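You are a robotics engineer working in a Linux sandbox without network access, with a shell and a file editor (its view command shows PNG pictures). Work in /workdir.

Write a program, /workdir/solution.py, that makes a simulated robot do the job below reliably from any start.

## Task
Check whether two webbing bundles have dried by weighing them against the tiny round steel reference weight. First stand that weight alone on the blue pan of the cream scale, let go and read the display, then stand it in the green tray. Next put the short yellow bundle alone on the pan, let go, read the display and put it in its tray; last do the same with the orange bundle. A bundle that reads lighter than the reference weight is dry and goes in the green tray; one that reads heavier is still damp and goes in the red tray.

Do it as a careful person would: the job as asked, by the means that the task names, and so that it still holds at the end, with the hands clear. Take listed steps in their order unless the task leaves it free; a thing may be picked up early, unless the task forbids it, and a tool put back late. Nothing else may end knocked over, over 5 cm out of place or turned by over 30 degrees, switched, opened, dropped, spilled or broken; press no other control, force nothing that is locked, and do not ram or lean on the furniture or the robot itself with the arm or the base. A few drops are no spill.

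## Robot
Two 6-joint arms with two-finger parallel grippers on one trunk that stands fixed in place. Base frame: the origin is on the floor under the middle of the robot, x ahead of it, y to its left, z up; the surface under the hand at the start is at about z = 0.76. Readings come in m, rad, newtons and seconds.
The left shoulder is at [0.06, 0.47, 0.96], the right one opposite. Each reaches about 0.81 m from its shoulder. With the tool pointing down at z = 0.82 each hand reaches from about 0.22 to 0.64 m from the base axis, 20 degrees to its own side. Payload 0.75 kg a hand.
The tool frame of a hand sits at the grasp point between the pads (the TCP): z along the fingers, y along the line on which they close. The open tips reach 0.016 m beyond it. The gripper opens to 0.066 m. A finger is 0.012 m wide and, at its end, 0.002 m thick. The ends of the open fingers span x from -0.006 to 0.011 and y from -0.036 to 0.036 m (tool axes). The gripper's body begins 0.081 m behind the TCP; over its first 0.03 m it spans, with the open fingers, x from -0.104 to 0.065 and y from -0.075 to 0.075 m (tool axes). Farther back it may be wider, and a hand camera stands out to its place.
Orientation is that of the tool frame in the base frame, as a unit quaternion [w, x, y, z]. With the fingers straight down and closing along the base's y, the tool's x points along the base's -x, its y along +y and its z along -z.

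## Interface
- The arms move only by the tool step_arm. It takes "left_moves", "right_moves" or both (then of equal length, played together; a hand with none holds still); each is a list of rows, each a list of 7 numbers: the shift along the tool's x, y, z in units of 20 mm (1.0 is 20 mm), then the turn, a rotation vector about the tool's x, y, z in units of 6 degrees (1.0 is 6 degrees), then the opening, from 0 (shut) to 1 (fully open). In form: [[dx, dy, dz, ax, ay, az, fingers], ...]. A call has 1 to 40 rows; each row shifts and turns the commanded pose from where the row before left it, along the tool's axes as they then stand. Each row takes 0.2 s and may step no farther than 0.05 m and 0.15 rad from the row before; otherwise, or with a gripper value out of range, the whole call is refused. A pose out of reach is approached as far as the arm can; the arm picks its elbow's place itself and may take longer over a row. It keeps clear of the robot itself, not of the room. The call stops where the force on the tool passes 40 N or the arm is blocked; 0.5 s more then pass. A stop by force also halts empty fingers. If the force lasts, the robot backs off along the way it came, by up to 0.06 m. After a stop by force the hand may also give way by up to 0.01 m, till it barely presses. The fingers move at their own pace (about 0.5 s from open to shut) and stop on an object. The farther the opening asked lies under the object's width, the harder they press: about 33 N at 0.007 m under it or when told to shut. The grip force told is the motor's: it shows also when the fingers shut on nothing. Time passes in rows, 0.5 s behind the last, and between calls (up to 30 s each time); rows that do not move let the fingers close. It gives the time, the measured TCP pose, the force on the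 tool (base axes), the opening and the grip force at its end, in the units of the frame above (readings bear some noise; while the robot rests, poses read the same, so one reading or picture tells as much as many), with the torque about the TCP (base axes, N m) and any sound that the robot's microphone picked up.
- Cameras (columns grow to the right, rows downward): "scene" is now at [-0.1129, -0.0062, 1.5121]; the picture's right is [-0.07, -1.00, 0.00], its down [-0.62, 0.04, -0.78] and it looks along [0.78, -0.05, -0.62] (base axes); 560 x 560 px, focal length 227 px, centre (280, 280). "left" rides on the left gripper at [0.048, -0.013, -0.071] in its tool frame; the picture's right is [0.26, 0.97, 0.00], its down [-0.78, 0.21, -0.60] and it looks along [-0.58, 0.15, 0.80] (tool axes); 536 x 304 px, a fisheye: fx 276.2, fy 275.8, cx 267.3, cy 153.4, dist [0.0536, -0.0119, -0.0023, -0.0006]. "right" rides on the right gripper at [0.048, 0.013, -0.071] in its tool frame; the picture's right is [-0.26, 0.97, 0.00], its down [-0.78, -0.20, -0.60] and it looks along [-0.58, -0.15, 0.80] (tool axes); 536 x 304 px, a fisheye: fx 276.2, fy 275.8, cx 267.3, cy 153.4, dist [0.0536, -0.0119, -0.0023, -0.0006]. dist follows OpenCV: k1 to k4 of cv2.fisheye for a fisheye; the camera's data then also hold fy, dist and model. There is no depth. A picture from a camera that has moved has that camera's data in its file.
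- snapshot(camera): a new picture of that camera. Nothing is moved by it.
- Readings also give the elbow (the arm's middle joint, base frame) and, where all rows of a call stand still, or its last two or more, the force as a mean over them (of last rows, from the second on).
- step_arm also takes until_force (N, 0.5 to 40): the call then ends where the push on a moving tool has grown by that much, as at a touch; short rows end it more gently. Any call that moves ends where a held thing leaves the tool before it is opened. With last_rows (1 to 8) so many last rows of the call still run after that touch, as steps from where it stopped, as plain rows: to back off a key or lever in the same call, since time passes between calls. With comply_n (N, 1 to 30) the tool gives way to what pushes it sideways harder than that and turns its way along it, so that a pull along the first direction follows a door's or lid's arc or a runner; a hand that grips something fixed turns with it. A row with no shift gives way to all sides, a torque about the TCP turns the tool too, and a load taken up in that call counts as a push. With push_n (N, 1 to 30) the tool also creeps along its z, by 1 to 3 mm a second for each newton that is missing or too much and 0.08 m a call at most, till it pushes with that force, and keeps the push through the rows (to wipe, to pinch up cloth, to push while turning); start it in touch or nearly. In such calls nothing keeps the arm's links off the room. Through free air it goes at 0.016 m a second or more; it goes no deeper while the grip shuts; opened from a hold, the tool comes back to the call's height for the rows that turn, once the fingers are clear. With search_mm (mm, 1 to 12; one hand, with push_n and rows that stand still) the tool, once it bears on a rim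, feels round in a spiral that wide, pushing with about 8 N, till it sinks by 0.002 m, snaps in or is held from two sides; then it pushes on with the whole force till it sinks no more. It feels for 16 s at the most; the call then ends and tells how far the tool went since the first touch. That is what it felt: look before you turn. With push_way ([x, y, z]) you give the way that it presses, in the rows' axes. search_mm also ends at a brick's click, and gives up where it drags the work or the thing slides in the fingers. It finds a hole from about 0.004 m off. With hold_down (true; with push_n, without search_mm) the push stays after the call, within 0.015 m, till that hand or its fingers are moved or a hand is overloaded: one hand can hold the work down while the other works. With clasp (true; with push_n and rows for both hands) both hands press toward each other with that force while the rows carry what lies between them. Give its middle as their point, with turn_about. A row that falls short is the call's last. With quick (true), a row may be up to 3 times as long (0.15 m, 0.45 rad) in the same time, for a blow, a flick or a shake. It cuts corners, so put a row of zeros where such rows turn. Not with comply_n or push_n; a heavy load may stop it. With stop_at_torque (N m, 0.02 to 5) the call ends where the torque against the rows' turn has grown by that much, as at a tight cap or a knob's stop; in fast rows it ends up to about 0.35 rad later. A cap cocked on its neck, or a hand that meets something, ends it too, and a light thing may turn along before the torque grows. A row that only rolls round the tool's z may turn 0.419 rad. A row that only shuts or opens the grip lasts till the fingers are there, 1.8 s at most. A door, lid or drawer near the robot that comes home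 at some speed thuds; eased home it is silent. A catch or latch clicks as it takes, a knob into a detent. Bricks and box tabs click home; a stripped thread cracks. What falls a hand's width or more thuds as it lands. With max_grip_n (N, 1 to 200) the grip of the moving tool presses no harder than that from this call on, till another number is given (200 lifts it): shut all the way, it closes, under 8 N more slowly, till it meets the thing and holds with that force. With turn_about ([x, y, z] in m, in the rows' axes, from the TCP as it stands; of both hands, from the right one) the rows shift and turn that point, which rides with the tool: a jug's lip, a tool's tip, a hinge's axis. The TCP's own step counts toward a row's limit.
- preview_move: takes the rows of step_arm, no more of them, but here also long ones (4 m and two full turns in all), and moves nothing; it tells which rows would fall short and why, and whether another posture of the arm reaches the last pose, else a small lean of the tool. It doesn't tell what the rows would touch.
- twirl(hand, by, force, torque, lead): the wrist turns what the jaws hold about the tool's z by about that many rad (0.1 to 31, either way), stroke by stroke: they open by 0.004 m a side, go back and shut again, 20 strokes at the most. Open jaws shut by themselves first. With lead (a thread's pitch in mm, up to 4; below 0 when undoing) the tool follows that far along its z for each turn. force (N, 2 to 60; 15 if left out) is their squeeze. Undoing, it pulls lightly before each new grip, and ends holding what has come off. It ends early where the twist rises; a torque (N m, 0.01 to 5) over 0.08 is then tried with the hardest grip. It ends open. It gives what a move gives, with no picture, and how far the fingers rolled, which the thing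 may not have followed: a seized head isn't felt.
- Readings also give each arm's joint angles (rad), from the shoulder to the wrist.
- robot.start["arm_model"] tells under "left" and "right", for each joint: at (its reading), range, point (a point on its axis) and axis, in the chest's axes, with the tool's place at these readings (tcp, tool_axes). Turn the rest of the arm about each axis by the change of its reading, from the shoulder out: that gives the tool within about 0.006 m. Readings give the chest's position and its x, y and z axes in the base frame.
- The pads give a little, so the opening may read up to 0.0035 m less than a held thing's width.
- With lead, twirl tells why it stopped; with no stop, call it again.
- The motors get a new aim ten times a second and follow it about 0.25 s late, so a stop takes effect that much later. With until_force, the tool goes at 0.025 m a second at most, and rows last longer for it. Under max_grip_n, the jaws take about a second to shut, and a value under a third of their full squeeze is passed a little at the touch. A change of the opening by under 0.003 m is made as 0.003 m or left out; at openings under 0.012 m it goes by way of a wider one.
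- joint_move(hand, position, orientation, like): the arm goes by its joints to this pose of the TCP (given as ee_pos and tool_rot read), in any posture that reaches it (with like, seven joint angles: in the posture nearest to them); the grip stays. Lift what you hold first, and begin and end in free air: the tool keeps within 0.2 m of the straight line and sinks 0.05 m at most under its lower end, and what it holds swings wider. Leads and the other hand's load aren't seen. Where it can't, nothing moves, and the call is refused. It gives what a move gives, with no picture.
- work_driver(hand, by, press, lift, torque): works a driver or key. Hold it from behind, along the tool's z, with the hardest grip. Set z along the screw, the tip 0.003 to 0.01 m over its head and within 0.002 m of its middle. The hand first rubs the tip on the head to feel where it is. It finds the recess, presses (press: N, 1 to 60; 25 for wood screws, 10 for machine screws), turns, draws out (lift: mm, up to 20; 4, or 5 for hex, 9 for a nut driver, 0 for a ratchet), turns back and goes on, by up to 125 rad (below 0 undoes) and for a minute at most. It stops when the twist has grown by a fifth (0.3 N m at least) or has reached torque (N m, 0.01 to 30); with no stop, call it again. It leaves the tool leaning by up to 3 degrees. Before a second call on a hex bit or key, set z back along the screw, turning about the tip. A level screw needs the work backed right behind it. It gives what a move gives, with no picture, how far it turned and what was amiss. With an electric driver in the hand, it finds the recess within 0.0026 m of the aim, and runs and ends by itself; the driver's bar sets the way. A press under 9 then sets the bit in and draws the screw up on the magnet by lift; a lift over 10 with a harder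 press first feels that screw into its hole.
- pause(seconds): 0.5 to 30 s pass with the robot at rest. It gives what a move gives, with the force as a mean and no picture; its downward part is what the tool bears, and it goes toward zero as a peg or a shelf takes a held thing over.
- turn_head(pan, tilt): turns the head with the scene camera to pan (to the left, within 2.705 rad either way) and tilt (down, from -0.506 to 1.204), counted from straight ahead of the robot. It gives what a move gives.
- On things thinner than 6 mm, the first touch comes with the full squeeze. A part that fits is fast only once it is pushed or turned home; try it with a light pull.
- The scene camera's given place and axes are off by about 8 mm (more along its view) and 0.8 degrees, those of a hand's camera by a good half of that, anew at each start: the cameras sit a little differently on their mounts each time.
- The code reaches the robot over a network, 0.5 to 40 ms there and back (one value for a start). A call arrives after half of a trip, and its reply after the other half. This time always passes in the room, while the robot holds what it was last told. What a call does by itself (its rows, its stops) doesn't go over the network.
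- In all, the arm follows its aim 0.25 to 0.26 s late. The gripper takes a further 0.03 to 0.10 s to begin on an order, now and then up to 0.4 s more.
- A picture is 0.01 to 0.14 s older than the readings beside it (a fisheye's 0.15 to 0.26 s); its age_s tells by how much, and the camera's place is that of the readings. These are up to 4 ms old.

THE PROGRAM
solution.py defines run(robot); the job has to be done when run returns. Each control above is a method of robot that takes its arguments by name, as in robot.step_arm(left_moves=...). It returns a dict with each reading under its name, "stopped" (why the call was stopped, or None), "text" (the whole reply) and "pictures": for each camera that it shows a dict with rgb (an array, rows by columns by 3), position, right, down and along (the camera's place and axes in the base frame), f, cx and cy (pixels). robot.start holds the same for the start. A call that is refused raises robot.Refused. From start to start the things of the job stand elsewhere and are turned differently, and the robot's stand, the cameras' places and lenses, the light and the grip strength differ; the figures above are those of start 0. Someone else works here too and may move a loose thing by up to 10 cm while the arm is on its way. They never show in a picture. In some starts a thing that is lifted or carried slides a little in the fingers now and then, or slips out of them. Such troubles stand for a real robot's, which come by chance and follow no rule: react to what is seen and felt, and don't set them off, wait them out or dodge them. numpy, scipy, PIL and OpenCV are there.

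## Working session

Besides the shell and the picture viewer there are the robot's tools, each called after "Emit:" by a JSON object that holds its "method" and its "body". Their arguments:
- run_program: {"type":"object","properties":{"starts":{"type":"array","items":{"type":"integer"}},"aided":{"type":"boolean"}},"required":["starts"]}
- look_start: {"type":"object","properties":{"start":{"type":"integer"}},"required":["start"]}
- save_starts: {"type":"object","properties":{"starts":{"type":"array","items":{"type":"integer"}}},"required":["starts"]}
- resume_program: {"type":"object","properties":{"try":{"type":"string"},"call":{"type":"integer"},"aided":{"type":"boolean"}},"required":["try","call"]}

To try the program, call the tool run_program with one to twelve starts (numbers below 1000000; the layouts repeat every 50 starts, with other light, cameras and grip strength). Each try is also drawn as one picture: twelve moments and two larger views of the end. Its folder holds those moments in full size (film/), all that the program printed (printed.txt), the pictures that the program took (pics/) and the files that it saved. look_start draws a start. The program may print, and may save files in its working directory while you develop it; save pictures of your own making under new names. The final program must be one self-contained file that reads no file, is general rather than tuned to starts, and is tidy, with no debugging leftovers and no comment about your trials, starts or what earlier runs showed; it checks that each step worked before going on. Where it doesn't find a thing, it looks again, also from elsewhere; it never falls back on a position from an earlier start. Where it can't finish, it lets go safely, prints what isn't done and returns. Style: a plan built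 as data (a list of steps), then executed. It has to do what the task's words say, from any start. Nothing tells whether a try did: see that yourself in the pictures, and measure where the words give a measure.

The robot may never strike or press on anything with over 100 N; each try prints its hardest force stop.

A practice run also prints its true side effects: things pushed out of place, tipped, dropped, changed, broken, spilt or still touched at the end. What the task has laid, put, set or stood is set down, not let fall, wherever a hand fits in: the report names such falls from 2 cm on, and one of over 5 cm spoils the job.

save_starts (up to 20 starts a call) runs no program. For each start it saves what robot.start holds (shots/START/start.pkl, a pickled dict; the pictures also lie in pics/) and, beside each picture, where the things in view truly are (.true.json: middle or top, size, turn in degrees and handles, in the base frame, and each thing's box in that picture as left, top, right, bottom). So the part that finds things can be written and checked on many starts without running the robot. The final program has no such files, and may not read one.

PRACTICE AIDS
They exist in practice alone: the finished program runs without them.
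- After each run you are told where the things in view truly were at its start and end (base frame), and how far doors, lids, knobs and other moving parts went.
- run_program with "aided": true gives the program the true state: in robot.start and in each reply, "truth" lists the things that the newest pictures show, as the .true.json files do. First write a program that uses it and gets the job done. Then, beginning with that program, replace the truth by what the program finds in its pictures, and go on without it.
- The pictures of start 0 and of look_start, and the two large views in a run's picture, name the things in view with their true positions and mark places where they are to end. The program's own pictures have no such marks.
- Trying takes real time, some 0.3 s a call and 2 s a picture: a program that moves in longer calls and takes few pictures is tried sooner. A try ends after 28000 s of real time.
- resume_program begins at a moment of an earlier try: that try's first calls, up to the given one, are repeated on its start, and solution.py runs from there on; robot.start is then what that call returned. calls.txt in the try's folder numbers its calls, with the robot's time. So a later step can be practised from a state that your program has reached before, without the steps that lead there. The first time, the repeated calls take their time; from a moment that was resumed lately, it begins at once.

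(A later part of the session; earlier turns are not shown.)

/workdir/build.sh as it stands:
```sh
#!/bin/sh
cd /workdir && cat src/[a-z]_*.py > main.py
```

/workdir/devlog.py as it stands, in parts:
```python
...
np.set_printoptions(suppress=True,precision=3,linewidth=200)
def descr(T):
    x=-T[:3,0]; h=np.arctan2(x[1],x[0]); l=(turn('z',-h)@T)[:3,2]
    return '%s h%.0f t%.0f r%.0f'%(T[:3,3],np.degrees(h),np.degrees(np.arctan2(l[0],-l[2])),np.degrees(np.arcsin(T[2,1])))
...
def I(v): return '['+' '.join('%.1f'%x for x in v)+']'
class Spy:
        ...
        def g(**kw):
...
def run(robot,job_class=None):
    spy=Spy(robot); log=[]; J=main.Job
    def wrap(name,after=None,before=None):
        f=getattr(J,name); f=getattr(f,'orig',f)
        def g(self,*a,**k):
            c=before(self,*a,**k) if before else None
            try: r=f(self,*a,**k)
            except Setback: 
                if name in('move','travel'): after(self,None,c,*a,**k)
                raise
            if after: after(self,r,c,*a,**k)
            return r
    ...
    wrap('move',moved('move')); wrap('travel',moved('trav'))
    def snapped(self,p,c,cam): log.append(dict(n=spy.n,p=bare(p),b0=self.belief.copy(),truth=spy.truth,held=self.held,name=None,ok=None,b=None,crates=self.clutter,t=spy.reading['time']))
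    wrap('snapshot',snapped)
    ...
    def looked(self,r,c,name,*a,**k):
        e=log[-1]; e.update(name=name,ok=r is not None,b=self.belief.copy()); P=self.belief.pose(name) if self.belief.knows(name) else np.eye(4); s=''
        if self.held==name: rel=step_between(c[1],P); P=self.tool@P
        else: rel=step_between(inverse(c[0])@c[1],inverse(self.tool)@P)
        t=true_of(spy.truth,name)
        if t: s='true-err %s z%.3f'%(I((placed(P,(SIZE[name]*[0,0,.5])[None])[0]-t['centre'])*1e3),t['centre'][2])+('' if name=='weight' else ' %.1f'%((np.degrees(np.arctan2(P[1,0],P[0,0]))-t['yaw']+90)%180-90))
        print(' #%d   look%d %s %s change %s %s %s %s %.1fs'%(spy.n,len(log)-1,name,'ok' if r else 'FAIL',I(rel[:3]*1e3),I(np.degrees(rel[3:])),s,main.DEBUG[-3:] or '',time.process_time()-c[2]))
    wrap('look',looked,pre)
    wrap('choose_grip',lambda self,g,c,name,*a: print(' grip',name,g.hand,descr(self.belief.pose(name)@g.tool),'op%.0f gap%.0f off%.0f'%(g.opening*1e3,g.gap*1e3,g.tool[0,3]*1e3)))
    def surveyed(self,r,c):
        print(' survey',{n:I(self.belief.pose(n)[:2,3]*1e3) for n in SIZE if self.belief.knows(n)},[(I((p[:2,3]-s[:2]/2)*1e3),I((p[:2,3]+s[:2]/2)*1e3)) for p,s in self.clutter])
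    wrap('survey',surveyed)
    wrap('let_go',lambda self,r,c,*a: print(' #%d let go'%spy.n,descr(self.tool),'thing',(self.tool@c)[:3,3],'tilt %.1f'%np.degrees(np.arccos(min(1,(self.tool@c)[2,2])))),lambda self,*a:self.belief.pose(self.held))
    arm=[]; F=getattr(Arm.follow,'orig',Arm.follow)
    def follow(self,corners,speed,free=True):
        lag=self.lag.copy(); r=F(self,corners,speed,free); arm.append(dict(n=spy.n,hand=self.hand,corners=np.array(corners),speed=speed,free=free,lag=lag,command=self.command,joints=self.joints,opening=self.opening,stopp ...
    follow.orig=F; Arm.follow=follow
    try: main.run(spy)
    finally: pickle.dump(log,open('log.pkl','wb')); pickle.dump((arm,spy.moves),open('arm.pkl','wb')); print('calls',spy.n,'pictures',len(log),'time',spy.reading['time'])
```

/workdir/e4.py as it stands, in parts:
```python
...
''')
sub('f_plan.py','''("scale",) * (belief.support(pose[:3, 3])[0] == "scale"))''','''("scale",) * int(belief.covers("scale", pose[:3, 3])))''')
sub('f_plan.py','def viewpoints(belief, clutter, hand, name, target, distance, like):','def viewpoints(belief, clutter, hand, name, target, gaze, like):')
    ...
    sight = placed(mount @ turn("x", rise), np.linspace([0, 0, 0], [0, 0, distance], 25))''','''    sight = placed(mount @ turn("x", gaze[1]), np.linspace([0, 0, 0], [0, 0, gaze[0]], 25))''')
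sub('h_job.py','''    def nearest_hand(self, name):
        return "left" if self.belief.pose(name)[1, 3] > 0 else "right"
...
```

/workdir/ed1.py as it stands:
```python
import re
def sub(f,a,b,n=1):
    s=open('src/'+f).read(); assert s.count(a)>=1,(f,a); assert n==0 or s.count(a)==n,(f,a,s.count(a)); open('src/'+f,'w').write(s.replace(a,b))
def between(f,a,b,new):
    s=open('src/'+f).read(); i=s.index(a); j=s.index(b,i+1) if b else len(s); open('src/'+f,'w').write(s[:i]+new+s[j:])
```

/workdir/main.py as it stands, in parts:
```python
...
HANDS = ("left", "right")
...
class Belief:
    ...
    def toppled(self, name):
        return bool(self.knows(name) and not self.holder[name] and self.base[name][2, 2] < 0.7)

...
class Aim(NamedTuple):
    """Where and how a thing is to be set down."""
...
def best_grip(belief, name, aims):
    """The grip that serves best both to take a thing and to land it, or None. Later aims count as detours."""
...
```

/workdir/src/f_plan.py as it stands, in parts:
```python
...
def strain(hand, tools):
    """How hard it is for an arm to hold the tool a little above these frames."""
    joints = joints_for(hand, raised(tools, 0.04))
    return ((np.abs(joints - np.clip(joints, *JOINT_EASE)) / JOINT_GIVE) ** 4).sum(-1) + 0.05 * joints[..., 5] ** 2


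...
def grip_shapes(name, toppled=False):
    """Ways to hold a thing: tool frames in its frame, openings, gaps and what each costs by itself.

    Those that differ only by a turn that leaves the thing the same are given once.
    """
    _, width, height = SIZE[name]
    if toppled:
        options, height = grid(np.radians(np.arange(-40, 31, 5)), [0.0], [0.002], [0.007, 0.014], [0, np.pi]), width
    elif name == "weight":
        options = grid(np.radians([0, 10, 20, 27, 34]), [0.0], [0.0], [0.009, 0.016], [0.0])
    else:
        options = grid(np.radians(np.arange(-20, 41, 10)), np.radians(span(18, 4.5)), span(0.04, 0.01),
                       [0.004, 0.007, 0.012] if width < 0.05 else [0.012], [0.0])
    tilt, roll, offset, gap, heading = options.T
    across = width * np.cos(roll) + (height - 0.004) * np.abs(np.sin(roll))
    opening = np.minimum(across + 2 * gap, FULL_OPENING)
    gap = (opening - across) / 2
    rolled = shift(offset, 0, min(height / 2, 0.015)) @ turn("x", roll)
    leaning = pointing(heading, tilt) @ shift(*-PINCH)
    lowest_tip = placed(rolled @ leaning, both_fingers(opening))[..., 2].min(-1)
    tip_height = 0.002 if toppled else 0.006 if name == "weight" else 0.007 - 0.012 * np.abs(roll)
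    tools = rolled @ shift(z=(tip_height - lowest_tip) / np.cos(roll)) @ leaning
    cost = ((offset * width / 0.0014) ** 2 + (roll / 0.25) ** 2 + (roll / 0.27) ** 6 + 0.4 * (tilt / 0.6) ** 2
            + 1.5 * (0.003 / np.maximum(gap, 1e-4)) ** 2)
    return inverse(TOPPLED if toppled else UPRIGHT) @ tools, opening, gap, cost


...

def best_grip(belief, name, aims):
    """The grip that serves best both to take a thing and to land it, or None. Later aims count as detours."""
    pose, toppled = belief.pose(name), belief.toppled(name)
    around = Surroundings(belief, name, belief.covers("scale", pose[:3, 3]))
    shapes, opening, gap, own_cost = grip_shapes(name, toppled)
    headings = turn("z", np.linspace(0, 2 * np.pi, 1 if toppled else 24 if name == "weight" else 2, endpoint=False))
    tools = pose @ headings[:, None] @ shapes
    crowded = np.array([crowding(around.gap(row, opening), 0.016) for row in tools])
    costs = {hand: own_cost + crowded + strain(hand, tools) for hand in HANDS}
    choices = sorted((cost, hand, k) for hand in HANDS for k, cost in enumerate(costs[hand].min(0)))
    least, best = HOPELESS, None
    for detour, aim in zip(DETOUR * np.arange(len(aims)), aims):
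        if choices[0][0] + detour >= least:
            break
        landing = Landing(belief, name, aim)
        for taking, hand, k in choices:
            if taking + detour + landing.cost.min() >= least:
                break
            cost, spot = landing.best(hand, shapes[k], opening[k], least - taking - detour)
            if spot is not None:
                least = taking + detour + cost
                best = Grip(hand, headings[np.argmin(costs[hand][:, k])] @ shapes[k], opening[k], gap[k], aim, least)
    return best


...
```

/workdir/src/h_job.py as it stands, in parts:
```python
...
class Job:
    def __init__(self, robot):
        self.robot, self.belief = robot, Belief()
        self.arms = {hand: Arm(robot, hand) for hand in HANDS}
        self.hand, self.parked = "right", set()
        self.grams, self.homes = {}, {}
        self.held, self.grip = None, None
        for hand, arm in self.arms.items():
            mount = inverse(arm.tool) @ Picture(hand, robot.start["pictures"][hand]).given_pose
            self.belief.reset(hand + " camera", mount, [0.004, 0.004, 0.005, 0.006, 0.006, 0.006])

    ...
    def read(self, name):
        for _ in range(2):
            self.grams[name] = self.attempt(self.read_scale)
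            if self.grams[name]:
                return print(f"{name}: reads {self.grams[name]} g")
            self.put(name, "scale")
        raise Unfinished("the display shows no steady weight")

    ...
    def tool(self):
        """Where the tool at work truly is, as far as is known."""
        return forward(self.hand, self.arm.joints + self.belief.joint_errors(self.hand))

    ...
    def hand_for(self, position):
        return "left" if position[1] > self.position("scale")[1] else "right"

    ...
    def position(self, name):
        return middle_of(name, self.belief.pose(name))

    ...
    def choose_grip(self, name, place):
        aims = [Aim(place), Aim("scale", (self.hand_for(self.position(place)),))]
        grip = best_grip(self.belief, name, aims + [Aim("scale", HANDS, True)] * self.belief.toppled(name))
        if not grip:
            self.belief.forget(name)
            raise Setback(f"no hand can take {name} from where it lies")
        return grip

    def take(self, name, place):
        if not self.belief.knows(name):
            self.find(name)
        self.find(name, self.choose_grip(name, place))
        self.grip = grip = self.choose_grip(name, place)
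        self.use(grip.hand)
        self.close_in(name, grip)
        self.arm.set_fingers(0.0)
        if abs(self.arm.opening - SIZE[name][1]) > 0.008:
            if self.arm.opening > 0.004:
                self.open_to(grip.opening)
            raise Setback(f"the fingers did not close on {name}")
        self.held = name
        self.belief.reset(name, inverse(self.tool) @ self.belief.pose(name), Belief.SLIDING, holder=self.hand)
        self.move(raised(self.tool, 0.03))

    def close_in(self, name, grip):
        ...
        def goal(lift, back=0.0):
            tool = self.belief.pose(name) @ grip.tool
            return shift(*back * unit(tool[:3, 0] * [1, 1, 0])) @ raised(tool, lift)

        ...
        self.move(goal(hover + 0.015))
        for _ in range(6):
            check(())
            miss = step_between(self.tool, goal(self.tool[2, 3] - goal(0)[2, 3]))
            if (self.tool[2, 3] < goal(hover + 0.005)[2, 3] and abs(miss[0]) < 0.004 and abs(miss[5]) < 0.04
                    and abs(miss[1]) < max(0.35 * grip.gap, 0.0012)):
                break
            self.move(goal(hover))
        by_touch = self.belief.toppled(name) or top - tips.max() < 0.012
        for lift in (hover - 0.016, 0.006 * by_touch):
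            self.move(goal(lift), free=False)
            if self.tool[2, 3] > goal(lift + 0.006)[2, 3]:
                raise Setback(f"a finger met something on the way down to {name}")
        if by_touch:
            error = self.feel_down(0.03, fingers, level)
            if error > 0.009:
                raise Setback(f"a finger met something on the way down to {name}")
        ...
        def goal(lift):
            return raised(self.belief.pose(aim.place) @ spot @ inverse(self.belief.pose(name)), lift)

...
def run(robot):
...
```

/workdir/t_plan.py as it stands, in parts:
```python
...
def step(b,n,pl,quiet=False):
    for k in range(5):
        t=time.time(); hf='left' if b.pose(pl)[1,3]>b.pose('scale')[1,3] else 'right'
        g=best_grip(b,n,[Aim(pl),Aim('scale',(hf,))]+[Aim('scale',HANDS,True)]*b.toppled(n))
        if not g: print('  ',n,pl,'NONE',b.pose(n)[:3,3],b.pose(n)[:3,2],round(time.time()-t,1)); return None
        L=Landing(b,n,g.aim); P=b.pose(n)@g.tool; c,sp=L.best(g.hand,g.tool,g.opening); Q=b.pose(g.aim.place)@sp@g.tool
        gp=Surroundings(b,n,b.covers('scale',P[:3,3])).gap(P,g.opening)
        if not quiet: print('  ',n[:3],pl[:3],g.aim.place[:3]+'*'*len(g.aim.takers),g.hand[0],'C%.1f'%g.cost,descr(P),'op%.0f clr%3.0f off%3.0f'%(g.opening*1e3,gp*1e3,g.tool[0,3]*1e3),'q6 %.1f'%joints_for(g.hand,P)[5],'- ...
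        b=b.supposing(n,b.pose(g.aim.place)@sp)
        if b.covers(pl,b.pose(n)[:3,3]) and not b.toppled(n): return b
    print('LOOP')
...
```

```bash
cd /workdir && python - <<'EOF'
from ed1 import *
between('h_job.py','''        aims = [Aim(place), Aim''','''        if not grip:''','''        aims = [Aim(place)]
        if place != "scale":
            aims.append(Aim("scale", (self.hand_for(self.position(place)),)))
        if self.belief.toppled(name):
            aims.append(Aim("scale", HANDS, on_side=True))
        grip = best_grip(self.belief, name, aims)
''')
s=open('t_plan.py').read().replace("[Aim(pl),Aim('scale',(hf,))]+","[Aim(pl)]+[Aim('scale',(hf,))]*(pl!='scale')+"); open('t_plan.py','w').write(s)
EOF
./build.sh; python t_plan.py p 0 9 5; python t_plan.py g 0 9 5
```

```text
0
   wei sca sca r C1.4 [ 0.478 -0.037  0.885] hd  38 tilt 30 roll -0 op52 clr 50 off  9 q6 0.2 -> [ 0.506 -0.008  0.881] hd -90 tilt-60 roll -0 c1.1 clr17 [1.2 1.3 0.9 1.4] 0.4s
   weight green NONE [0.612 0.091 0.876] [0.978 0.209 0.   ] 0.1
   weight scale NONE [0.601 0.047 0.876] [0.984 0.177 0.   ] 0.0
   wei gre sca** l C12.5 [0.572 0.062 0.881] hd 173 tilt-40 roll -0 op52 clr 23 off  5 q6 2.2 -> [0.521 0.008 0.881] hd  90 tilt-40 roll -0 c1.6 clr23 [ 0.9 -0.7  1.  -1.9] 0.2s
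   wei gre gre r C2.8 [ 0.521 -0.009  0.881] hd -90 tilt-40 roll  0 op52 clr  7 off  5 q6 1.9 -> [ 0.462 -0.349  0.787] hd -75 tilt 50 roll  0 c0.4 clr22 [ 1.6 -0.8  1.3  2.4] 0.4s
9
   wei sca sca** l C7.7 [0.571 0.087 0.885] hd -50 tilt 30 roll  0 op52 clr 50 off  9 q6 0.4 -> [0.506 0.029 0.885] hd -90 tilt 30 roll  0 c2.3 clr50 [ 0.9 -0.5  1.1  1.1] 0.5s
   wei sca sca r C1.7 [0.506 0.017 0.881] hd -90 tilt-40 roll  0 op52 clr 27 off  5 q6 2.0 -> [ 0.52  -0.059  0.887] hd  75 tilt 50 roll  0 c0.2 clr29 [ 1.4  1.1  0.6 -1.5] 0.3s
   wei gre sca** l C12.6 [0.542 0.045 0.881] hd 119 tilt-40 roll -0 op52 clr 23 off  5 q6 -2.4 -> [0.521 0.007 0.881] hd  90 tilt-40 roll -0 c1.6 clr23 [ 0.8 -0.7  1.  -1.9] 0.2s
   wei gre gre r C2.8 [ 0.521 -0.01   0.881] hd -90 tilt-40 roll  0 op52 clr  7 off  5 q6 1.9 -> [ 0.462 -0.349  0.787] hd -75 tilt 50 roll  0 c0.4 clr22 [ 1.6 -0.8  1.3  2.4] 0.4s
   wei sca sca l C0.6 [0.525 0.079 0.885] hd -79 tilt 30 roll -0 op52 clr 50 off  9 q6 1.0 -> [0.523 0.134 0.881] hd  75 tilt-60 roll -0 c0.2 clr33 [ 1.2 -1.1  1.3 -1.2] 0.1s
   weight green NONE [0.645 0.107 0.876] [-0.943 -0.334  0.   ] 0.0
5
   wei sca sca l C2.8 [0.554 0.011 0.885] hd -33 tilt 30 roll -0 op52 clr 50 off  9 q6 -0.2 -> [0.523 0.135 0.881] hd  75 tilt-60 roll -0 c0.2 clr33 [ 1.2 -1.1  1.3 -1.2] 0.1s
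   wei gre sca** l C15.4 [0.628 0.068 0.881] hd 171 tilt-40 roll -0 op52 clr 23 off  5 q6 2.4 -> [0.521 0.008 0.881] hd  90 tilt-40 roll -0 c1.6 clr23 [ 0.9 -0.7  1.  -1.9] 0.1s
   wei gre gre r C2.8 [ 0.521 -0.009  0.881] hd -90 tilt-40 roll  0 op52 clr  7 off  5 q6 1.9 -> [ 0.462 -0.349  0.787] hd -75 tilt 50 roll  0 c0.4 clr22 [ 1.6 -0.8  1.3  2.4] 0.4s
   wei sca sca r C2.9 [0.528 0.038 0.881] hd-160 tilt-40 roll  0 op52 clr 23 off  5 q6 -2.4 -> [ 0.52  -0.058  0.887] hd  75 tilt 50 roll  0 c0.2 clr29 [ 1.4  1.1  0.6 -1.5] 0.1s
   wei gre sca** l C12.8 [0.485 0.072 0.885] hd -38 tilt 30 roll  0 op52 clr 50 off  9 q6 -0.2 -> [0.506 0.03  0.885] hd -90 tilt 30 roll  0 c2.4 clr50 [ 0.9 -0.5  1.1  1.1] 0.4s
   wei gre gre r C2.0 [0.506 0.018 0.881] hd -90 tilt-40 roll  0 op52 clr 27 off  5 q6 2.0 -> [ 0.462 -0.349  0.787] hd -75 tilt 50 roll  0 c0.4 clr22 [ 1.6 -0.8  1.3  2.4] 0.2s
0
   wei gre sca* r C8.4 [ 0.497 -0.216  0.786] hd  38 tilt 25 roll -0 op52 clr 14 off 10 q6 -0.4 -> [ 0.506 -0.049  0.88 ] hd -90 tilt-65 roll -0 c2.1 clr13 [1.4 1.4 0.9 1.2] 5.0s
   wei gre gre r C0.4 [ 0.506 -0.04   0.889] hd  45 tilt 20 roll  0 op56 clr 60 off -0 q6 -0.0 -> [ 0.45  -0.207  0.789] hd  90 tilt 20 roll  0 c0.1 clr33 [ 1.7  0.5  0.7 -1.5] 0.1s
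   wei gre gre r C7.8 [ 0.38  -0.221  0.782] hd  12 tilt-30 roll  0 op38 clr -0 off  6 q6 0.3 -> [ 0.477 -0.347  0.786] hd -90 tilt 60 roll  0 c3.0 clr5 [ 1.3 -0.8  1.6  2.5] 6.8s
   wei gre sca* r C14.4 [ 0.424 -0.291  0.784] hd  10 tilt -5 roll  0 op52 clr 12 off  8 q6 0.2 -> [ 0.506 -0.048  0.882] hd  90 tilt 85 roll  0 c9.0 clr1 [ 1.4  1.8  1.2 -2.3] 12.3s
   wei gre gre r C0.4 [ 0.506 -0.04   0.889] hd  45 tilt 20 roll  0 op56 clr 60 off -0 q6 -0.0 -> [ 0.45  -0.207  0.789] hd  90 tilt 20 roll  0 c0.1 clr33 [ 1.7  0.5  0.7 -1.5] 0.1s
   wei gre sca* r C11.0 [ 0.436 -0.201  0.785] hd 173 tilt 30 roll -0 op38 clr  0 off  9 q6 -2.6 -> [ 0.506 -0.049  0.881] hd -90 tilt-60 roll -0 c1.2 clr17 [1.3 1.3 0.9 1.3] 7.0s
   wei gre gre r C0.4 [ 0.506 -0.04   0.889] hd  45 tilt 20 roll  0 op56 clr 60 off -0 q6 -0.0 -> [ 0.45  -0.207  0.789] hd  90 tilt 20 roll  0 c0.1 clr33 [ 1.7  0.5  0.7 -1.5] 0.1s
9
   wei gre sca** r C18.6 [ 0.486 -0.215  0.785] hd -50 tilt 15 roll  0 op38 clr  2 off  9 q6 1.7 -> [ 0.491 -0.066  0.885] hd 105 tilt 15 roll  0 c4.9 clr59 [ 0.8  0.2  1.4 -1.2] 6.3s
   wei gre sca* l C6.8 [ 0.489 -0.058  0.881] hd 105 tilt-40 roll  0 op52 clr 23 off  5 q6 -2.4 -> [ 0.506 -0.022  0.887] hd -90 tilt 50 roll  0 c0.7 clr18 [ 1.  -0.9  0.9  1.4] 5.7s
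   wei gre gre r C0.4 [ 0.505 -0.028  0.89 ] hd  45 tilt 27 roll  0 op56 clr 58 off -1 q6 -0.0 -> [ 0.45  -0.209  0.79 ] hd  90 tilt 27 roll  0 c0.1 clr33 [ 1.8  0.7  0.7 -1.7] 0.1s
   wei gre gre r C7.6 [ 0.386 -0.368  0.781] hd -61 tilt-40 roll  0 op52 clr -2 off  5 q6 0.6 -> [ 0.462 -0.349  0.787] hd -75 tilt 50 roll  0 c0.4 clr22 [ 1.6 -0.8  1.3  2.4] 2.7s
   wei gre sca* r C9.6 [ 0.417 -0.239  0.785] hd -79 tilt 20 roll -0 op52 clr  9 off  9 q6 2.3 -> [ 0.506 -0.05   0.879] hd -90 tilt-70 roll -0 c3.3 clr10 [1.4 1.5 1.  1. ] 11.7s
   wei gre gre r C0.4 [ 0.506 -0.041  0.889] hd  45 tilt 20 roll  0 op56 clr 60 off -0 q6 -0.0 -> [ 0.45  -0.207  0.789] hd  90 tilt 20 roll  0 c0.1 clr33 [ 1.7  0.5  0.7 -1.5] 0.1s
   wei gre sca* r C8.4 [ 0.513 -0.248  0.786] hd  20 tilt 25 roll -0 op52 clr 25 off 10 q6 0.3 -> [ 0.506 -0.05   0.88 ] hd -90 tilt-65 roll -0 c2.1 clr13 [1.4 1.4 0.9 1.1] 4.8s
   wei gre gre r C0.4 [ 0.506 -0.041  0.889] hd  45 tilt 20 roll  0 op56 clr 60 off -0 q6 -0.0 -> [ 0.45  -0.207  0.789] hd  90 tilt 20 roll  0 c0.1 clr33 [ 1.7  0.5  0.7 -1.5] 0.1s
5
   wei gre gre r C8.7 [ 0.37  -0.293  0.781] hd 147 tilt-40 roll  0 op52 clr -3 off  5 q6 -0.7 -> [ 0.462 -0.349  0.787] hd -75 tilt 50 roll  0 c0.4 clr22 [ 1.6 -0.8  1.3  2.4] 10.9s
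   wei gre sca* r C7.9 [ 0.412 -0.291  0.785] hd 171 tilt 30 roll -0 op52 clr 29 off  9 q6 -2.7 -> [ 0.506 -0.049  0.881] hd -90 tilt-60 roll -0 c1.2 clr17 [1.3 1.3 0.9 1.3] 11.8s
   wei gre gre r C0.4 [ 0.506 -0.04   0.889] hd  45 tilt 20 roll  0 op56 clr 60 off -0 q6 -0.0 -> [ 0.45  -0.207  0.789] hd  90 tilt 20 roll  0 c0.1 clr33 [ 1.7  0.5  0.7 -1.5] 0.1s
   wei gre sca* r C16.2 [ 0.476 -0.351  0.785] hd  20 tilt 20 roll -0 op52 clr -2 off  9 q6 -0.2 -> [ 0.506 -0.049  0.879] hd -90 tilt-70 roll -0 c3.3 clr10 [1.4 1.5 1.  1. ] 4.7s
   wei gre gre r C0.4 [ 0.506 -0.04   0.889] hd  45 tilt 20 roll  0 op56 clr 60 off -0 q6 -0.0 -> [ 0.45  -0.207  0.789] hd  90 tilt 20 roll  0 c0.1 clr33 [ 1.7  0.5  0.7 -1.5] 0.1s
   wei gre sca** r C12.7 [ 0.504 -0.32   0.782] hd 142 tilt-35 roll -0 op52 clr 11 off  6 q6 -1.2 -> [ 0.506 -0.018  0.882] hd -90 tilt-35 roll -0 c1.8 clr26 [0.9 0.6 1.  2. ] 4.3s
   wei gre sca* l C6.6 [ 0.506 -0.001  0.881] hd  90 tilt-40 roll  0 op52 clr 23 off  5 q6 -1.9 -> [ 0.506 -0.021  0.887] hd -90 tilt 50 roll  0 c0.7 clr18 [ 1.  -0.9  0.9  1.4] 2.0s
   wei gre gre r C0.4 [ 0.505 -0.027  0.89 ] hd  45 tilt 27 roll  0 op56 clr 58 off -1 q6 -0.0 -> [ 0.45  -0.209  0.79 ] hd  90 tilt 27 roll  0 c0.1 clr33 [ 1.8  0.7  0.7 -1.7] 0.1s
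```

```bash
cd /workdir && python - <<'EOF'
from ed1 import *
sub('f_plan.py','np.radians([0, 10, 20, 27, 34])','np.radians([0, 10, 20, 27, 34, 42])')
sub('f_plan.py','np.radians(np.arange(-40, 31, 5))','np.radians(np.arange(-40, 41, 5))')
sub('f_plan.py','''def best_grip(belief, name, aims):
    """The grip that serves best both to take a thing and to land it, or None. Later aims count as detours."""
''','''def best_grip(belief, name, aims, failed=()):
    """The grip that serves best both to take a thing and to land it, or None.

    Later aims count as detours, and grips count for less if they are turned like tool frames that have failed.
    """
''')
sub('f_plan.py','''    costs = {hand: own_cost + crowded + strain(hand, tools) for hand in HANDS}
''','''    doubted = sum(2.5 * np.exp(-((tools - tool)[..., :3, :3] ** 2).sum((2, 3)) / 0.05) for tool in failed)
    costs = {hand: own_cost + crowded + doubted + strain(hand, tools) for hand in HANDS}
''')
sub('h_job.py','best_grip(self.belief, name, aims)','best_grip(self.belief, name, aims, self.failed)')
sub('h_job.py','self.held, self.grip = None, None','self.held, self.grip, self.failed = None, None, []')
sub('h_job.py','''        by_touch = self.belief''','''        self.failed.append(goal(0))
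        by_touch = self.belief''')
sub('h_job.py','''        self.held = name
''','''        self.held, self.failed = name, []
''')
s=open('devlog.py').read()
s=s.replace("def descr(T):","import builtins,os\nOUT=[None]\ndef print(*a): builtins.print(*a,file=OUT[0],flush=True) if OUT[0] else builtins.print(*a)\ndef descr(T):",1)
s=s.replace("    spy=Spy(robot); log=[]; J=main.Job","    OUT[0]=open('dev.txt','w'); main.print=lambda *a:(builtins.print(*a),print('>>',*a))[0]\n    spy=Spy(robot); log=[]; J=main.Job")
s=s.replace("crates=self.clutter,","").replace("for p,s in self.clutter","for p,s in self.belief.clutter")
s=s.replace("'op%.0f gap%.0f off%.0f'%(g.opening*1e3,g.gap*1e3,g.tool[0,3]*1e3)","'op%.0f gap%.0f off%.0f C%.1f'%(g.opening*1e3,g.gap*1e3,g.tool[0,3]*1e3,g.cost),tuple(g.aim)")
s=s.replace("    arm=[]; F=","    wrap('feel_down',lambda self,r,c,*a: print(' #%d touch err %.1f F%s'%(spy.n,r*1e3,I(spy.reading[self.hand+'_contact_force']))))\n    arm=[]; F=")
s=s.replace("print('calls',spy.n","builtins.print('calls',spy.n")
s=s.replace("    try: main.run(spy)\n","    try:\n        if job_class: job_class(spy)\n        else: main.run(spy)\n")
open('devlog.py','w').write(s)
EOF
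./build.sh; python -c "import devlog"; cat solution.py; python t_see.py 2>&1 | head -3; cat t_see.py
```

```text
import sys
sys.path.insert(0, '/workdir')
import devlog
def run(robot):
    devlog.run(robot)
# t_see.py RUN... : replay every logged look through the present perception, from the logged prior and from no prior
from cal2 import *
import glob,sys,time
from devlog import true_of,I
def fix(b,e):
    b=b.copy(); b.clutter=e['crates'] or []; return b
for run in sys.argv[1:]:
  L=pickle.load(open(sorted(glob.glob(f'runs/*{run}'))[-1]+'/log.pkl','rb'))
  for i,e in enumerate(L[:80]):
    n=e['name']; p=e['p']
    if n not in LOADS: continue
    b=fix(e['b0'],e); out=''; t=true_of(e['truth'],n)
    for mode in (0,1):
        if mode:
            if e['held']: continue
            b=b.copy(); b.forget(n)
        DEBUG.clear(); t0=time.time(); r=see(b,p,n,not e['held'])
        s='FAIL'
        if r:
            P=r.pose(n); P=forward(p.camera,p.joints+r.joint_errors(p.camera))@P if e['held'] else P
            s=I((middle_of(n,P)-t['centre'])*1e3) if t else 'NOTRUTH'; s+=' top' if r.toppled(n) else ''
        out+=' | %s %s %.1fs'%(s,DEBUG[-2:],time.time()-t0)
    print(run[-2:],i,n[:3],'H'*bool(e['held']),'T' if t else '-',out)
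```

```bash
cd /workdir && sed -i "s/b=b.copy(); b.clutter=e\['crates'\] or \[\]; return b/b=b.copy(); b.clutter=e.get('crates') or getattr(b,'clutter',[]); return b/" t_see.py && python t_see.py 009_start14 009_start27 | cut -c1-200 | head -90
```

```text
14 4 wei  T  | [7.2 -3.3 0.0] [(0.004, 0.5)] 0.3s | [7.2 -3.3 0.0] [(0.004, 0.5)] 0.3s
14 5 wei  T  | [4.6 -0.6 -0.0] [(0.02, 0.52)] 0.1s | [7.4 -2.2 -0.0] [(0.004, 0.54)] 0.6s
14 6 wei  T  | [4.9 -0.1 -0.1] [(0.02, 0.56)] 0.1s | [4.9 -0.1 -0.0] [(0.004, 0.56)] 0.6s
14 7 wei  T  | [4.6 -0.2 -0.1] [(0.02, 0.67)] 0.1s | [7.2 -3.2 -0.0] [(0.004, 0.67)] 0.4s
14 8 wei  T  | [4.2 0.2 -0.1] [(0.02, 0.73)] 0.1s | [4.1 -0.0 -0.0] [(0.004, 0.71)] 0.4s
14 9 wei  T  | [4.3 0.1 -0.1] [(0.02, 0.54)] 0.1s | [4.7 0.3 0.0] [(0.004, 0.55)] 0.4s
14 10 wei  T  | [4.1 -0.0 -0.2] [(0.02, 0.53)] 0.1s | [5.0 -0.4 -0.0] [(0.004, 0.54)] 0.5s
14 11 wei  T  | [4.1 -0.2 -0.2] [(0.02, 0.59)] 0.1s | [4.5 -0.8 -0.0] [(0.004, 0.59)] 0.5s
14 12 wei H T  | [4.4 -1.6 0.3] [(0.02, 0.38)] 0.1s
14 13 wei  T  | [3.7 0.3 0.0] top [(0.004, 0.24), ('side', 0.57, 0.72)] 0.9s | [3.7 0.3 0.0] top [(0.004, 0.24), ('side', 0.57, 0.72)] 0.8s
14 14 wei  T  | [3.7 1.3 0.0] top [(0.004, 0.25), ('side', 0.58, 1.13)] 0.9s | [3.7 1.3 0.0] top [(0.004, 0.25), ('side', 0.58, 1.13)] 0.8s
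14 15 wei  T  | [0.7 4.2 0.0] top [(0.004, 0.3), ('side', 0.58, 0.55)] 0.6s | [0.7 4.2 0.0] top [(0.004, 0.3), ('side', 0.58, 0.55)] 0.6s
14 17 wei  T  | [1.2 2.9 -0.0] top [(0.004, 0.28), ('side', 0.47, 0.8)] 0.4s | [1.2 2.9 -0.0] top [(0.004, 0.28), ('side', 0.47, 0.8)] 0.5s
14 19 wei  T  | [1.6 0.9 -0.0] top [(0.004, 0.33), ('side', 0.56, 0.77)] 0.5s | [1.6 0.9 -0.0] top [(0.004, 0.33), ('side', 0.56, 0.77)] 0.5s
14 20 wei  T  | [2.3 1.1 -0.0] top [(0.004, 0.28), ('side', 0.56, 0.77)] 0.6s | [2.3 1.1 -0.0] top [(0.004, 0.28), ('side', 0.56, 0.77)] 0.5s
14 21 wei  T  | FAIL [(0.004, 0.22), ('side', 0.13, 0.06)] 0.6s | FAIL [(0.004, 0.22), ('side', 0.13, 0.06)] 0.6s
14 22 wei  T  | [2.8 -2.2 0.0] top [(0.004, 0.24), ('side', 0.49, 0.26)] 0.6s | [2.8 -2.2 0.0] top [(0.004, 0.24), ('side', 0.49, 0.26)] 0.6s
14 23 wei  T  | FAIL [(0.004, 0.18), ('side', 0.15, 0.07)] 0.6s | FAIL [(0.004, 0.18), ('side', 0.15, 0.07)] 0.6s
14 24 wei  T  | [-10.1 7.4 0.0] top [(0.004, 0.33), ('side', 0.53, 0.84)] 0.6s | [-10.1 7.4 0.0] top [(0.004, 0.33), ('side', 0.53, 0.84)] 0.6s
14 25 wei  T  | FAIL [(0.004, 0.22), ('side', 0.26, 0.15)] 0.6s | FAIL [(0.004, 0.22), ('side', 0.26, 0.15)] 0.6s
14 26 wei  T  | FAIL [(0.004, 0.19), ('side', 0.07, 0.04)] 0.4s | FAIL [(0.004, 0.19), ('side', 0.07, 0.04)] 0.4s
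14 27 wei  T  | FAIL [(0.004, 0.17)] 0.3s | FAIL [(0.004, 0.17)] 0.3s
14 28 wei  T  | FAIL [(0.004, 0.25), ('side', 0.17, 0.2)] 0.7s | FAIL [(0.004, 0.25), ('side', 0.17, 0.2)] 0.7s
14 29 wei  T  | FAIL [(0.004, 0.11), ('side', 0.09, 0.0)] 0.2s | FAIL [(0.004, 0.11), ('side', 0.09, 0.0)] 0.2s
14 30 wei  T  | FAIL [(0.004, 0.2), ('side', 0.18, 0.12)] 0.4s | FAIL [(0.004, 0.2), ('side', 0.18, 0.12)] 0.4s
14 31 wei  T  | FAIL [(0.004, 0.25), ('side', 0.13, 0.0)] 0.6s | FAIL [(0.004, 0.25), ('side', 0.13, 0.0)] 0.6s
14 32 wei  T  | FAIL [(0.004, 0.18), ('side', 0.16, 0.0)] 0.3s | FAIL [(0.004, 0.18), ('side', 0.16, 0.0)] 0.3s
14 33 wei  T  | FAIL [(0.004, 0.16), ('side', 0.16, 0.0)] 0.4s | FAIL [(0.004, 0.16), ('side', 0.16, 0.0)] 0.3s
14 34 wei  T  | FAIL [(0.004, 0.29), ('side', 0.15, 0.1)] 0.6s | FAIL [(0.004, 0.29), ('side', 0.15, 0.1)] 0.7s
14 35 wei  T  | FAIL [(0.004, 0.25), ('side', 0.13, 0.0)] 0.7s | FAIL [(0.004, 0.25), ('side', 0.13, 0.0)] 0.7s
14 36 wei  T  | FAIL [(0.004, 0.22), ('side', 0.12, 0.02)] 0.7s | FAIL [(0.004, 0.22), ('side', 0.12, 0.02)] 0.7s
14 37 wei  T  | FAIL [(0.004, 0.29), ('side', 0.21, 0.2)] 0.6s | FAIL [(0.004, 0.29), ('side', 0.21, 0.2)] 0.6s
14 38 wei  T  | FAIL [(0.004, 0.22), ('side', 0.15, 0.02)] 0.6s | FAIL [(0.004, 0.22), ('side', 0.15, 0.02)] 0.6s
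14 39 wei  T  | FAIL [(0.004, 0.24), ('side', 0.16, 0.02)] 0.6s | FAIL [(0.004, 0.24), ('side', 0.16, 0.02)] 0.6s
14 40 wei  T  | FAIL [(0.004, 0.24), ('side', 0.13, 0.1)] 0.5s | FAIL [(0.004, 0.24), ('side', 0.13, 0.1)] 0.5s
14 41 wei  T  | FAIL [(0.004, 0.29), ('side', 0.11, 0.15)] 0.4s | FAIL [(0.004, 0.29), ('side', 0.11, 0.15)] 0.4s
14 42 wei  T  | FAIL [(0.004, 0.23), ('side', 0.07, 0.11)] 0.4s | FAIL [(0.004, 0.23), ('side', 0.07, 0.11)] 0.3s
14 44 wei  T  | [-3.4 -3.6 0.0] top [(0.004, 0.32), ('side', 0.65, 0.72)] 0.4s | [-3.4 -3.6 0.0] top [(0.004, 0.32), ('side', 0.65, 0.72)] 0.4s
14 46 wei  T  | [-1.1 -3.4 -0.0] top [(0.004, 0.31), ('side', 0.47, 0.61)] 0.5s | [-1.1 -3.4 -0.0] top [(0.004, 0.31), ('side', 0.47, 0.61)] 0.5s
14 47 wei  T  | [-1.8 -3.2 0.0] top [(0.004, 0.29), ('side', 0.57, 0.84)] 0.6s | [-1.8 -3.2 0.0] top [(0.004, 0.29), ('side', 0.57, 0.84)] 0.6s
14 48 wei  T  | [1.4 -6.1 0.0] top [(0.004, 0.29), ('side', 0.52, 0.83)] 0.6s | [1.4 -6.1 0.0] top [(0.004, 0.29), ('side', 0.52, 0.83)] 0.6s
14 49 wei  T  | FAIL [(0.004, 0.22), ('side', 0.16, 0.05)] 0.7s | FAIL [(0.004, 0.22), ('side', 0.16, 0.05)] 0.7s
14 50 wei  T  | [-1.7 2.4 -0.0] top [(0.004, 0.33), ('side', 0.64, 0.69)] 0.7s | [-1.7 2.4 -0.0] top [(0.004, 0.33), ('side', 0.64, 0.69)] 0.6s
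14 51 wei  T  | FAIL [(0.004, 0.24), ('side', 0.16, 0.05)] 0.6s | FAIL [(0.004, 0.24), ('side', 0.16, 0.05)] 0.6s
14 52 wei  T  | FAIL [(0.004, 0.24), ('side', 0.32, 0.03)] 0.6s | FAIL [(0.004, 0.24), ('side', 0.32, 0.03)] 0.6s
14 53 wei  T  | FAIL [(0.004, 0.18), ('side', 0.07, 0.0)] 0.4s | FAIL [(0.004, 0.18), ('side', 0.07, 0.0)] 0.4s
14 54 wei  T  | FAIL [(0.004, 0.28), ('side', 0.14, 0.16)] 0.7s | FAIL [(0.004, 0.28), ('side', 0.14, 0.16)] 0.6s
14 55 wei  T  | FAIL [(0.004, 0.19), ('side', 0.15, 0.07)] 0.5s | FAIL [(0.004, 0.19), ('side', 0.15, 0.07)] 0.4s
14 56 wei  T  | FAIL [(0.004, 0.1), ('side', 0.06, 0.07)] 0.2s | FAIL [(0.004, 0.1), ('side', 0.06, 0.07)] 0.2s
14 57 wei  T  | FAIL [(0.004, 0.2), ('side', 0.18, 0.12)] 0.4s | FAIL [(0.004, 0.2), ('side', 0.18, 0.12)] 0.4s
14 58 wei  T  | FAIL [(0.004, 0.29), ('side', 0.13, 0.18)] 0.7s | FAIL [(0.004, 0.29), ('side', 0.13, 0.18)] 0.6s
14 59 wei  T  | FAIL [(0.004, 0.18), ('side', 0.15, 0.0)] 0.3s | FAIL [(0.004, 0.18), ('side', 0.15, 0.0)] 0.3s
14 60 wei  T  | FAIL [(0.004, 0.15), ('side', 0.17, 0.08)] 0.4s | FAIL [(0.004, 0.15), ('side', 0.17, 0.08)] 0.4s
14 61 wei  T  | FAIL [(0.004, 0.29), ('side', 0.15, 0.17)] 0.7s | FAIL [(0.004, 0.29), ('side', 0.15, 0.17)] 0.6s
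14 62 wei  T  | FAIL [(0.004, 0.24), ('side', 0.27, 0.15)] 0.7s | FAIL [(0.004, 0.24), ('side', 0.27, 0.15)] 0.8s
14 63 wei  T  | FAIL [(0.004, 0.22), ('side', 0.11, 0.08)] 0.7s | FAIL [(0.004, 0.22), ('side', 0.11, 0.08)] 0.7s
14 64 wei  T  | FAIL [(0.004, 0.26), ('side', 0.29, 0.09)] 0.7s | FAIL [(0.004, 0.26), ('side', 0.29, 0.09)] 0.7s
14 65 wei  T  | FAIL [(0.004, 0.23), ('side', 0.17, 0.28)] 0.6s | FAIL [(0.004, 0.23), ('side', 0.17, 0.28)] 0.6s
14 66 wei  T  | FAIL [(0.004, 0.26), ('side', 0.18, 0.3)] 0.6s | FAIL [(0.004, 0.26), ('side', 0.18, 0.3)] 0.5s
14 67 wei  T  | FAIL [(0.004, 0.25), ('side', 0.14, 0.04)] 0.5s | FAIL [(0.004, 0.25), ('side', 0.14, 0.04)] 0.5s
14 68 wei  T  | FAIL [(0.004, 0.3), ('side', 0.12, 0.12)] 0.4s | FAIL [(0.004, 0.3), ('side', 0.12, 0.12)] 0.4s
14 69 wei  T  | FAIL [(0.004, 0.24), ('side', 0.06, 0.0)] 0.3s | FAIL [(0.004, 0.24), ('side', 0.06, 0.0)] 0.3s
14 71 wei  T  | [-8.1 -6.3 -0.0] top [(0.004, 0.31), ('side', 0.59, 0.87)] 0.4s | [-8.1 -6.3 -0.0] top [(0.004, 0.31), ('side', 0.59, 0.87)] 0.4s
14 73 wei  T  | [-2.3 -6.1 -0.0] top [(0.004, 0.3), ('side', 0.49, 0.64)] 0.5s | [-2.3 -6.1 -0.0] top [(0.004, 0.3), ('side', 0.49, 0.64)] 0.5s
14 74 wei  T  | [-3.8 -4.9 0.0] top [(0.004, 0.3), ('side', 0.54, 0.86)] 0.6s | [-3.8 -4.9 0.0] top [(0.004, 0.3), ('side', 0.54, 0.86)] 0.5s
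14 75 wei  T  | [-1.0 -7.6 0.0] top [(0.004, 0.27), ('side', 0.42, 0.92)] 0.6s | [-1.0 -7.6 0.0] top [(0.004, 0.27), ('side', 0.42, 0.92)] 0.6s
14 76 wei  T  | [-0.5 7.6 -0.0] top [(0.004, 0.26), ('side', 0.52, 0.86)] 0.6s | [-0.5 7.6 -0.0] top [(0.004, 0.26), ('side', 0.52, 0.86)] 0.6s
14 77 wei  T  | [-4.7 -3.6 -0.0] top [(0.004, 0.27), ('side', 0.59, 0.67)] 0.7s | [-4.7 -3.6 -0.0] top [(0.004, 0.27), ('side', 0.59, 0.67)] 0.6s
14 78 wei  T  | FAIL [(0.004, 0.21), ('side', 0.15, 0.09)] 0.7s | FAIL [(0.004, 0.21), ('side', 0.15, 0.09)] 0.7s
14 79 wei  T  | FAIL [(0.004, 0.23), ('side', 0.27, 0.17)] 0.6s | FAIL [(0.004, 0.23), ('side', 0.27, 0.17)] 0.6s
27 4 wei  T  | FAIL [(0.004, 0.38), ('side', 0.18, 0.08)] 0.5s | FAIL [(0.004, 0.38), ('side', 0.18, 0.08)] 0.5s
27 6 wei  T  | FAIL [(0.004, 0.24), ('side', 0.14, 0.11)] 0.7s | FAIL [(0.004, 0.24), ('side', 0.14, 0.11)] 0.6s
27 7 wei  T  | [-6.8 3.7 -0.0] [(0.004, 0.4)] 0.3s | [-6.8 3.7 -0.0] [(0.004, 0.4)] 0.3s
27 8 wei  T  | [-1.2 2.2 0.0] [(0.004, 0.49)] 0.3s | [-1.2 2.2 0.0] [(0.004, 0.49)] 0.3s
27 9 wei  T  | [-1.9 8.7 -0.0] [(0.02, 0.46)] 0.1s | [-3.4 9.6 -0.0] [(0.004, 0.45)] 0.6s
27 10 wei  T  | [-1.2 8.2 -0.0] [(0.02, 0.47)] 0.1s | [-1.4 8.1 -0.0] [(0.004, 0.46)] 0.6s
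27 11 wei  T  | [-1.2 8.2 -0.0] [(0.02, 0.46)] 0.1s | [-0.2 8.0 -0.0] [(0.004, 0.47)] 0.6s
27 12 wei  T  | [-1.7 7.9 -0.0] [(0.02, 0.48)] 0.1s | [-1.8 7.9 -0.0] [(0.004, 0.48)] 0.6s
27 13 wei  T  | [-1.5 8.1 -0.0] [(0.02, 0.43)] 0.1s | [-0.3 7.9 -0.0] [(0.004, 0.43)] 0.5s
27 14 wei  T  | [-1.4 7.6 -0.1] [(0.02, 0.43)] 0.1s | [0.2 7.4 -0.0] [(0.004, 0.43)] 0.8s
27 15 wei  T  | [-1.8 7.1 -0.1] [(0.02, 0.43)] 0.1s | [-0.4 7.2 -0.0] [(0.004, 0.42)] 0.8s
27 16 wei H T  | [-3.0 6.4 0.4] [(0.02, 0.39)] 0.1s
27 17 wei H T  | [-8.8 10.0 0.4] [(0.02, 0.43)] 0.1s
27 18 wei  T  | [-3.3 4.8 0.0] [(0.02, 0.48)] 0.1s | [-0.1 6.9 -0.0] [(0.004, 0.48)] 0.6s
27 21 wei  T  | [-9.2 -2.0 0.0] [(0.02, 0.02), (0.004, 0.63)] 0.5s | [-9.2 -2.0 0.0] [(0.004, 0.63)] 0.4s
27 22 wei  T  | [-1.5 3.0 0.1] [(0.02, 0.66)] 0.1s | [-1.7 2.9 0.0] [(0.004, 0.66)] 0.4s
27 23 wei  T  | [-1.1 2.5 0.1] [(0.02, 0.46)] 0.1s | [-1.9 2.6 0.0] [(0.004, 0.47)] 0.3s
27 24 wei  T  | [-0.4 2.3 0.1] [(0.02, 0.46)] 0.1s | [-0.5 2.4 0.0] [(0.004, 0.45)] 0.5s
27 25 wei  T  | [-0.4 2.5 0.1] [(0.02, 0.55)] 0.1s | [-0.5 2.2 0.0] [(0.004, 0.55)] 0.5s
27 26 wei H T  | [-1.9 1.8 0.8] [(0.02, 0.51)] 0.1s
```

Emit:
{"method": "run_program", "body": {"starts": [9,14,20,27], "aided": true}}

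```text
start 9: the program ran to its end; ended at 413 s after 261 calls; force stops 0; side effects: none; picture: runs/011_start9/film.png
truly, at the start (base frame, m): check weight middle [0.397, -0.499, 0.78], turned 85.0 degrees; counting scale pan top [0.58, 0.042, 0.864], turned -90.0 degrees; green pass tray top [0.45, -0.28, 0.764], turned 90.0 degrees; webbing bundle middle [0.512, -0.492, 0.772], turned -85.0 degrees; webbing bundle middle [0.314, 0.389, 0.775], turned -89.0 degrees; red reject tray top [0.52, 0.33, 0.764], turned 90.0 degrees; counting scale tare button middle [0.383, -0.048, 0.829], slid to -0.0 (shut 0.0, open 0.004); counting scale middle [0.525, 0.042, 0.812], turned -90.0 degrees; pass tray middle [0.45, -0.28, 0.79], turned 90.0 degrees; reject tray middle [0.52, 0.33, 0.79], turned 90.0 degrees
truly, at the end (base frame, m): check weight middle [0.466, -0.205, 0.784], turned 118.0 degrees; counting scale pan top [0.58, 0.043, 0.864], turned -90.0 degrees; green pass tray top [0.452, -0.278, 0.764], turned 90.0 degrees; webbing bundle middle [0.427, -0.266, 0.776], turned 121.0 degrees; webbing bundle middle [0.546, 0.329, 0.779], turned -88.0 degrees; red reject tray top [0.523, 0.328, 0.764], turned 90.0 degrees; pass tray middle [0.452, -0.278, 0.79], turned 90.0 degrees; reject tray middle [0.523, 0.328, 0.79], turned 90.0 degrees
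truly, parts that move: counting scale tare button slides from 0 (shut) to 4 (open) mm: -0 at the start, -0 to -0 on the way, -0 at the end
weight: set down, scale
weight: reads 100 g
weight: set down, green
yellow: set down, scale
yellow: reads 72 g
yellow: set down, green
orange: set down, scale
orange: reads 160 g
orange: set down, red
Done: weight in the green tray, yellow in the green tray, orange in the red tray
calls 261 pictures 75 time 413.4

start 14: the program ran to its end; ended at 552 s after 335 calls; force stops 2, the hardest at 40 N; side effects: none; picture: runs/011_start14/film.png
truly, at the start (base frame, m): check weight middle [0.34, -0.386, 0.78], turned -131.0 degrees; counting scale pan top [0.58, 0.092, 0.864], turned -90.0 degrees; green pass tray top [0.45, -0.23, 0.764], turned 90.0 degrees; webbing bundle middle [0.475, -0.405, 0.772], turned 170.0 degrees; webbing bundle middle [0.341, 0.433, 0.775], turned -86.0 degrees; red reject tray top [0.52, 0.38, 0.764], turned 90.0 degrees; counting scale tare button middle [0.383, 0.002, 0.829], slid to -0.0 (shut 0.0, open 0.004); pass tray middle [0.45, -0.23, 0.79], turned 90.0 degrees; counting scale middle [0.525, 0.092, 0.812], turned -90.0 degrees
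truly, at the end (base frame, m): check weight middle [0.495, -0.117, 0.784], turned -130.0 degrees; counting scale pan top [0.58, 0.093, 0.864], turned -90.0 degrees; green pass tray top [0.475, -0.221, 0.764], turned 92.0 degrees; webbing bundle middle [0.454, -0.213, 0.776], turned -61.0 degrees; webbing bundle middle [0.54, 0.385, 0.779], turned -88.0 degrees; red reject tray top [0.52, 0.379, 0.764], turned 90.0 degrees; reject tray middle [0.52, 0.379, 0.79], turned 90.0 degrees; pass tray middle [0.475, -0.221, 0.79], turned 92.0 degrees; webbing bundle middle [0.649, -0.535, 0.864], turned 88.0 degrees
truly, parts that move: counting scale tare button slides from 0 (shut) to 4 (open) mm: -0 at the start, -0 to -0 on the way, -0 at the end
weight: set down, scale
weight: reads 100 g
weight: set down, green
setback: yellow has slipped out of the fingers
setback: the right arm stopped: stopped in row 7 (right hand): the force on the tool passed its limit at 40 N (the readings are from after the stop); the commanded pose is now the measured one
setback: the right arm stopped: stopped in row 7 (right hand): the force on the tool passed its limit at 40 N (the readings are from after the stop); the commanded pose is now the measured one
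yellow: set down, scale
yellow: reads 72 g
yellow: set down, green
orange: set down, scale
orange: reads 160 g
orange: set down, red
Done: weight in the green tray, yellow in the green tray, orange in the red tray
calls 335 pictures 99 time 552.1

start 20: the program ran to its end; ended at 417 s after 264 calls; force stops 0; side effects: none; picture: runs/011_start20/film.png
truly, at the start (base frame, m): check weight middle [0.338, -0.472, 0.78], turned 47.0 degrees; counting scale pan top [0.58, 0.042, 0.864], turned -90.0 degrees; green pass tray top [0.45, -0.28, 0.764], turned 90.0 degrees; webbing bundle middle [0.462, -0.484, 0.772], turned -152.0 degrees; webbing bundle middle [0.357, 0.352, 0.775], turned -89.0 degrees; red reject tray top [0.52, 0.33, 0.764], turned 90.0 degrees; counting scale tare button middle [0.383, -0.048, 0.829], slid to -0.0 (shut 0.0, open 0.004); counting scale middle [0.525, 0.042, 0.812], turned -90.0 degrees; pass tray middle [0.45, -0.28, 0.79], turned 90.0 degrees
truly, at the end (base frame, m): check weight middle [0.467, -0.186, 0.784], turned 15.0 degrees; counting scale pan top [0.58, 0.043, 0.864], turned -90.0 degrees; green pass tray top [0.452, -0.278, 0.764], turned 90.0 degrees; webbing bundle middle [0.424, -0.265, 0.776], turned -61.0 degrees; webbing bundle middle [0.538, 0.326, 0.779], turned -89.0 degrees; red reject tray top [0.522, 0.329, 0.764], turned 90.0 degrees; pass tray middle [0.452, -0.278, 0.79], turned 90.0 degrees; reject tray middle [0.522, 0.329, 0.79], turned 90.0 degrees
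truly, parts that move: counting scale tare button slides from 0 (shut) to 4 (open) mm: -0 at the start, -0 to -0 on the way, -0 at the end
weight: set down, scale
weight: reads 100 g
weight: set down, green
yellow: set down, scale
yellow: reads 72 g
yellow: set down, green
orange: set down, scale
orange: reads 160 g
orange: set down, red
Done: weight in the green tray, yellow in the green tray, orange in the red tray
calls 264 pictures 79 time 417.0

start 27: the program ran to its end; ended at 921 s after 441 calls; force stops 0; side effects: webbing bundle on the floor; webbing bundle was dropped, not set down; webbing bundle was let fall 78 cm into its place; picture: runs/011_start27/film.png
truly, at the start (base frame, m): check weight middle [0.312, -0.402, 0.78], turned 177.0 degrees; counting scale pan top [0.58, 0.042, 0.864], turned -90.0 degrees; green pass tray top [0.45, -0.28, 0.764], turned 90.0 degrees; webbing bundle middle [0.475, -0.455, 0.772], turned 170.0 degrees; webbing bundle middle [0.32, 0.379, 0.775], turned -85.0 degrees; red reject tray top [0.52, 0.33, 0.764], turned 90.0 degrees; counting scale tare button middle [0.383, -0.048, 0.829], slid to -0.0 (shut 0.0, open 0.004); counting scale middle [0.525, 0.042, 0.812], turned -90.0 degrees; reject tray middle [0.52, 0.33, 0.79], turned 90.0 degrees; pass tray middle [0.45, -0.28, 0.79], turned 90.0 degrees
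truly, at the end (base frame, m): check weight middle [0.466, -0.196, 0.784], turned -135.0 degrees; counting scale pan top [0.58, 0.043, 0.864], turned -90.0 degrees; green pass tray top [0.453, -0.277, 0.764], turned 89.0 degrees; webbing bundle middle [0.422, -0.267, 0.776], turned -60.0 degrees; webbing bundle middle [0.202, 0.009, 0.015], turned -82.0 degrees; red reject tray top [0.52, 0.33, 0.764], turned 90.0 degrees; pass tray middle [0.453, -0.277, 0.79], turned 89.0 degrees; reject tray middle [0.52, 0.33, 0.79], turned 90.0 degrees
truly, parts that move: counting scale tare button slides from 0 (shut) to 4 (open) mm: -0 at the start, -0 to -0 on the way, -0 at the end
weight: set down, scale
weight: reads 100 g
weight: set down, green
yellow: set down, scale
yellow: reads 72 g
yellow: set down, green
orange: set down, scale
orange: reads 160 g
Stopped: orange is not to be seen. Not done: sort orange; finish
calls 441 pictures 147 time 920.9
```

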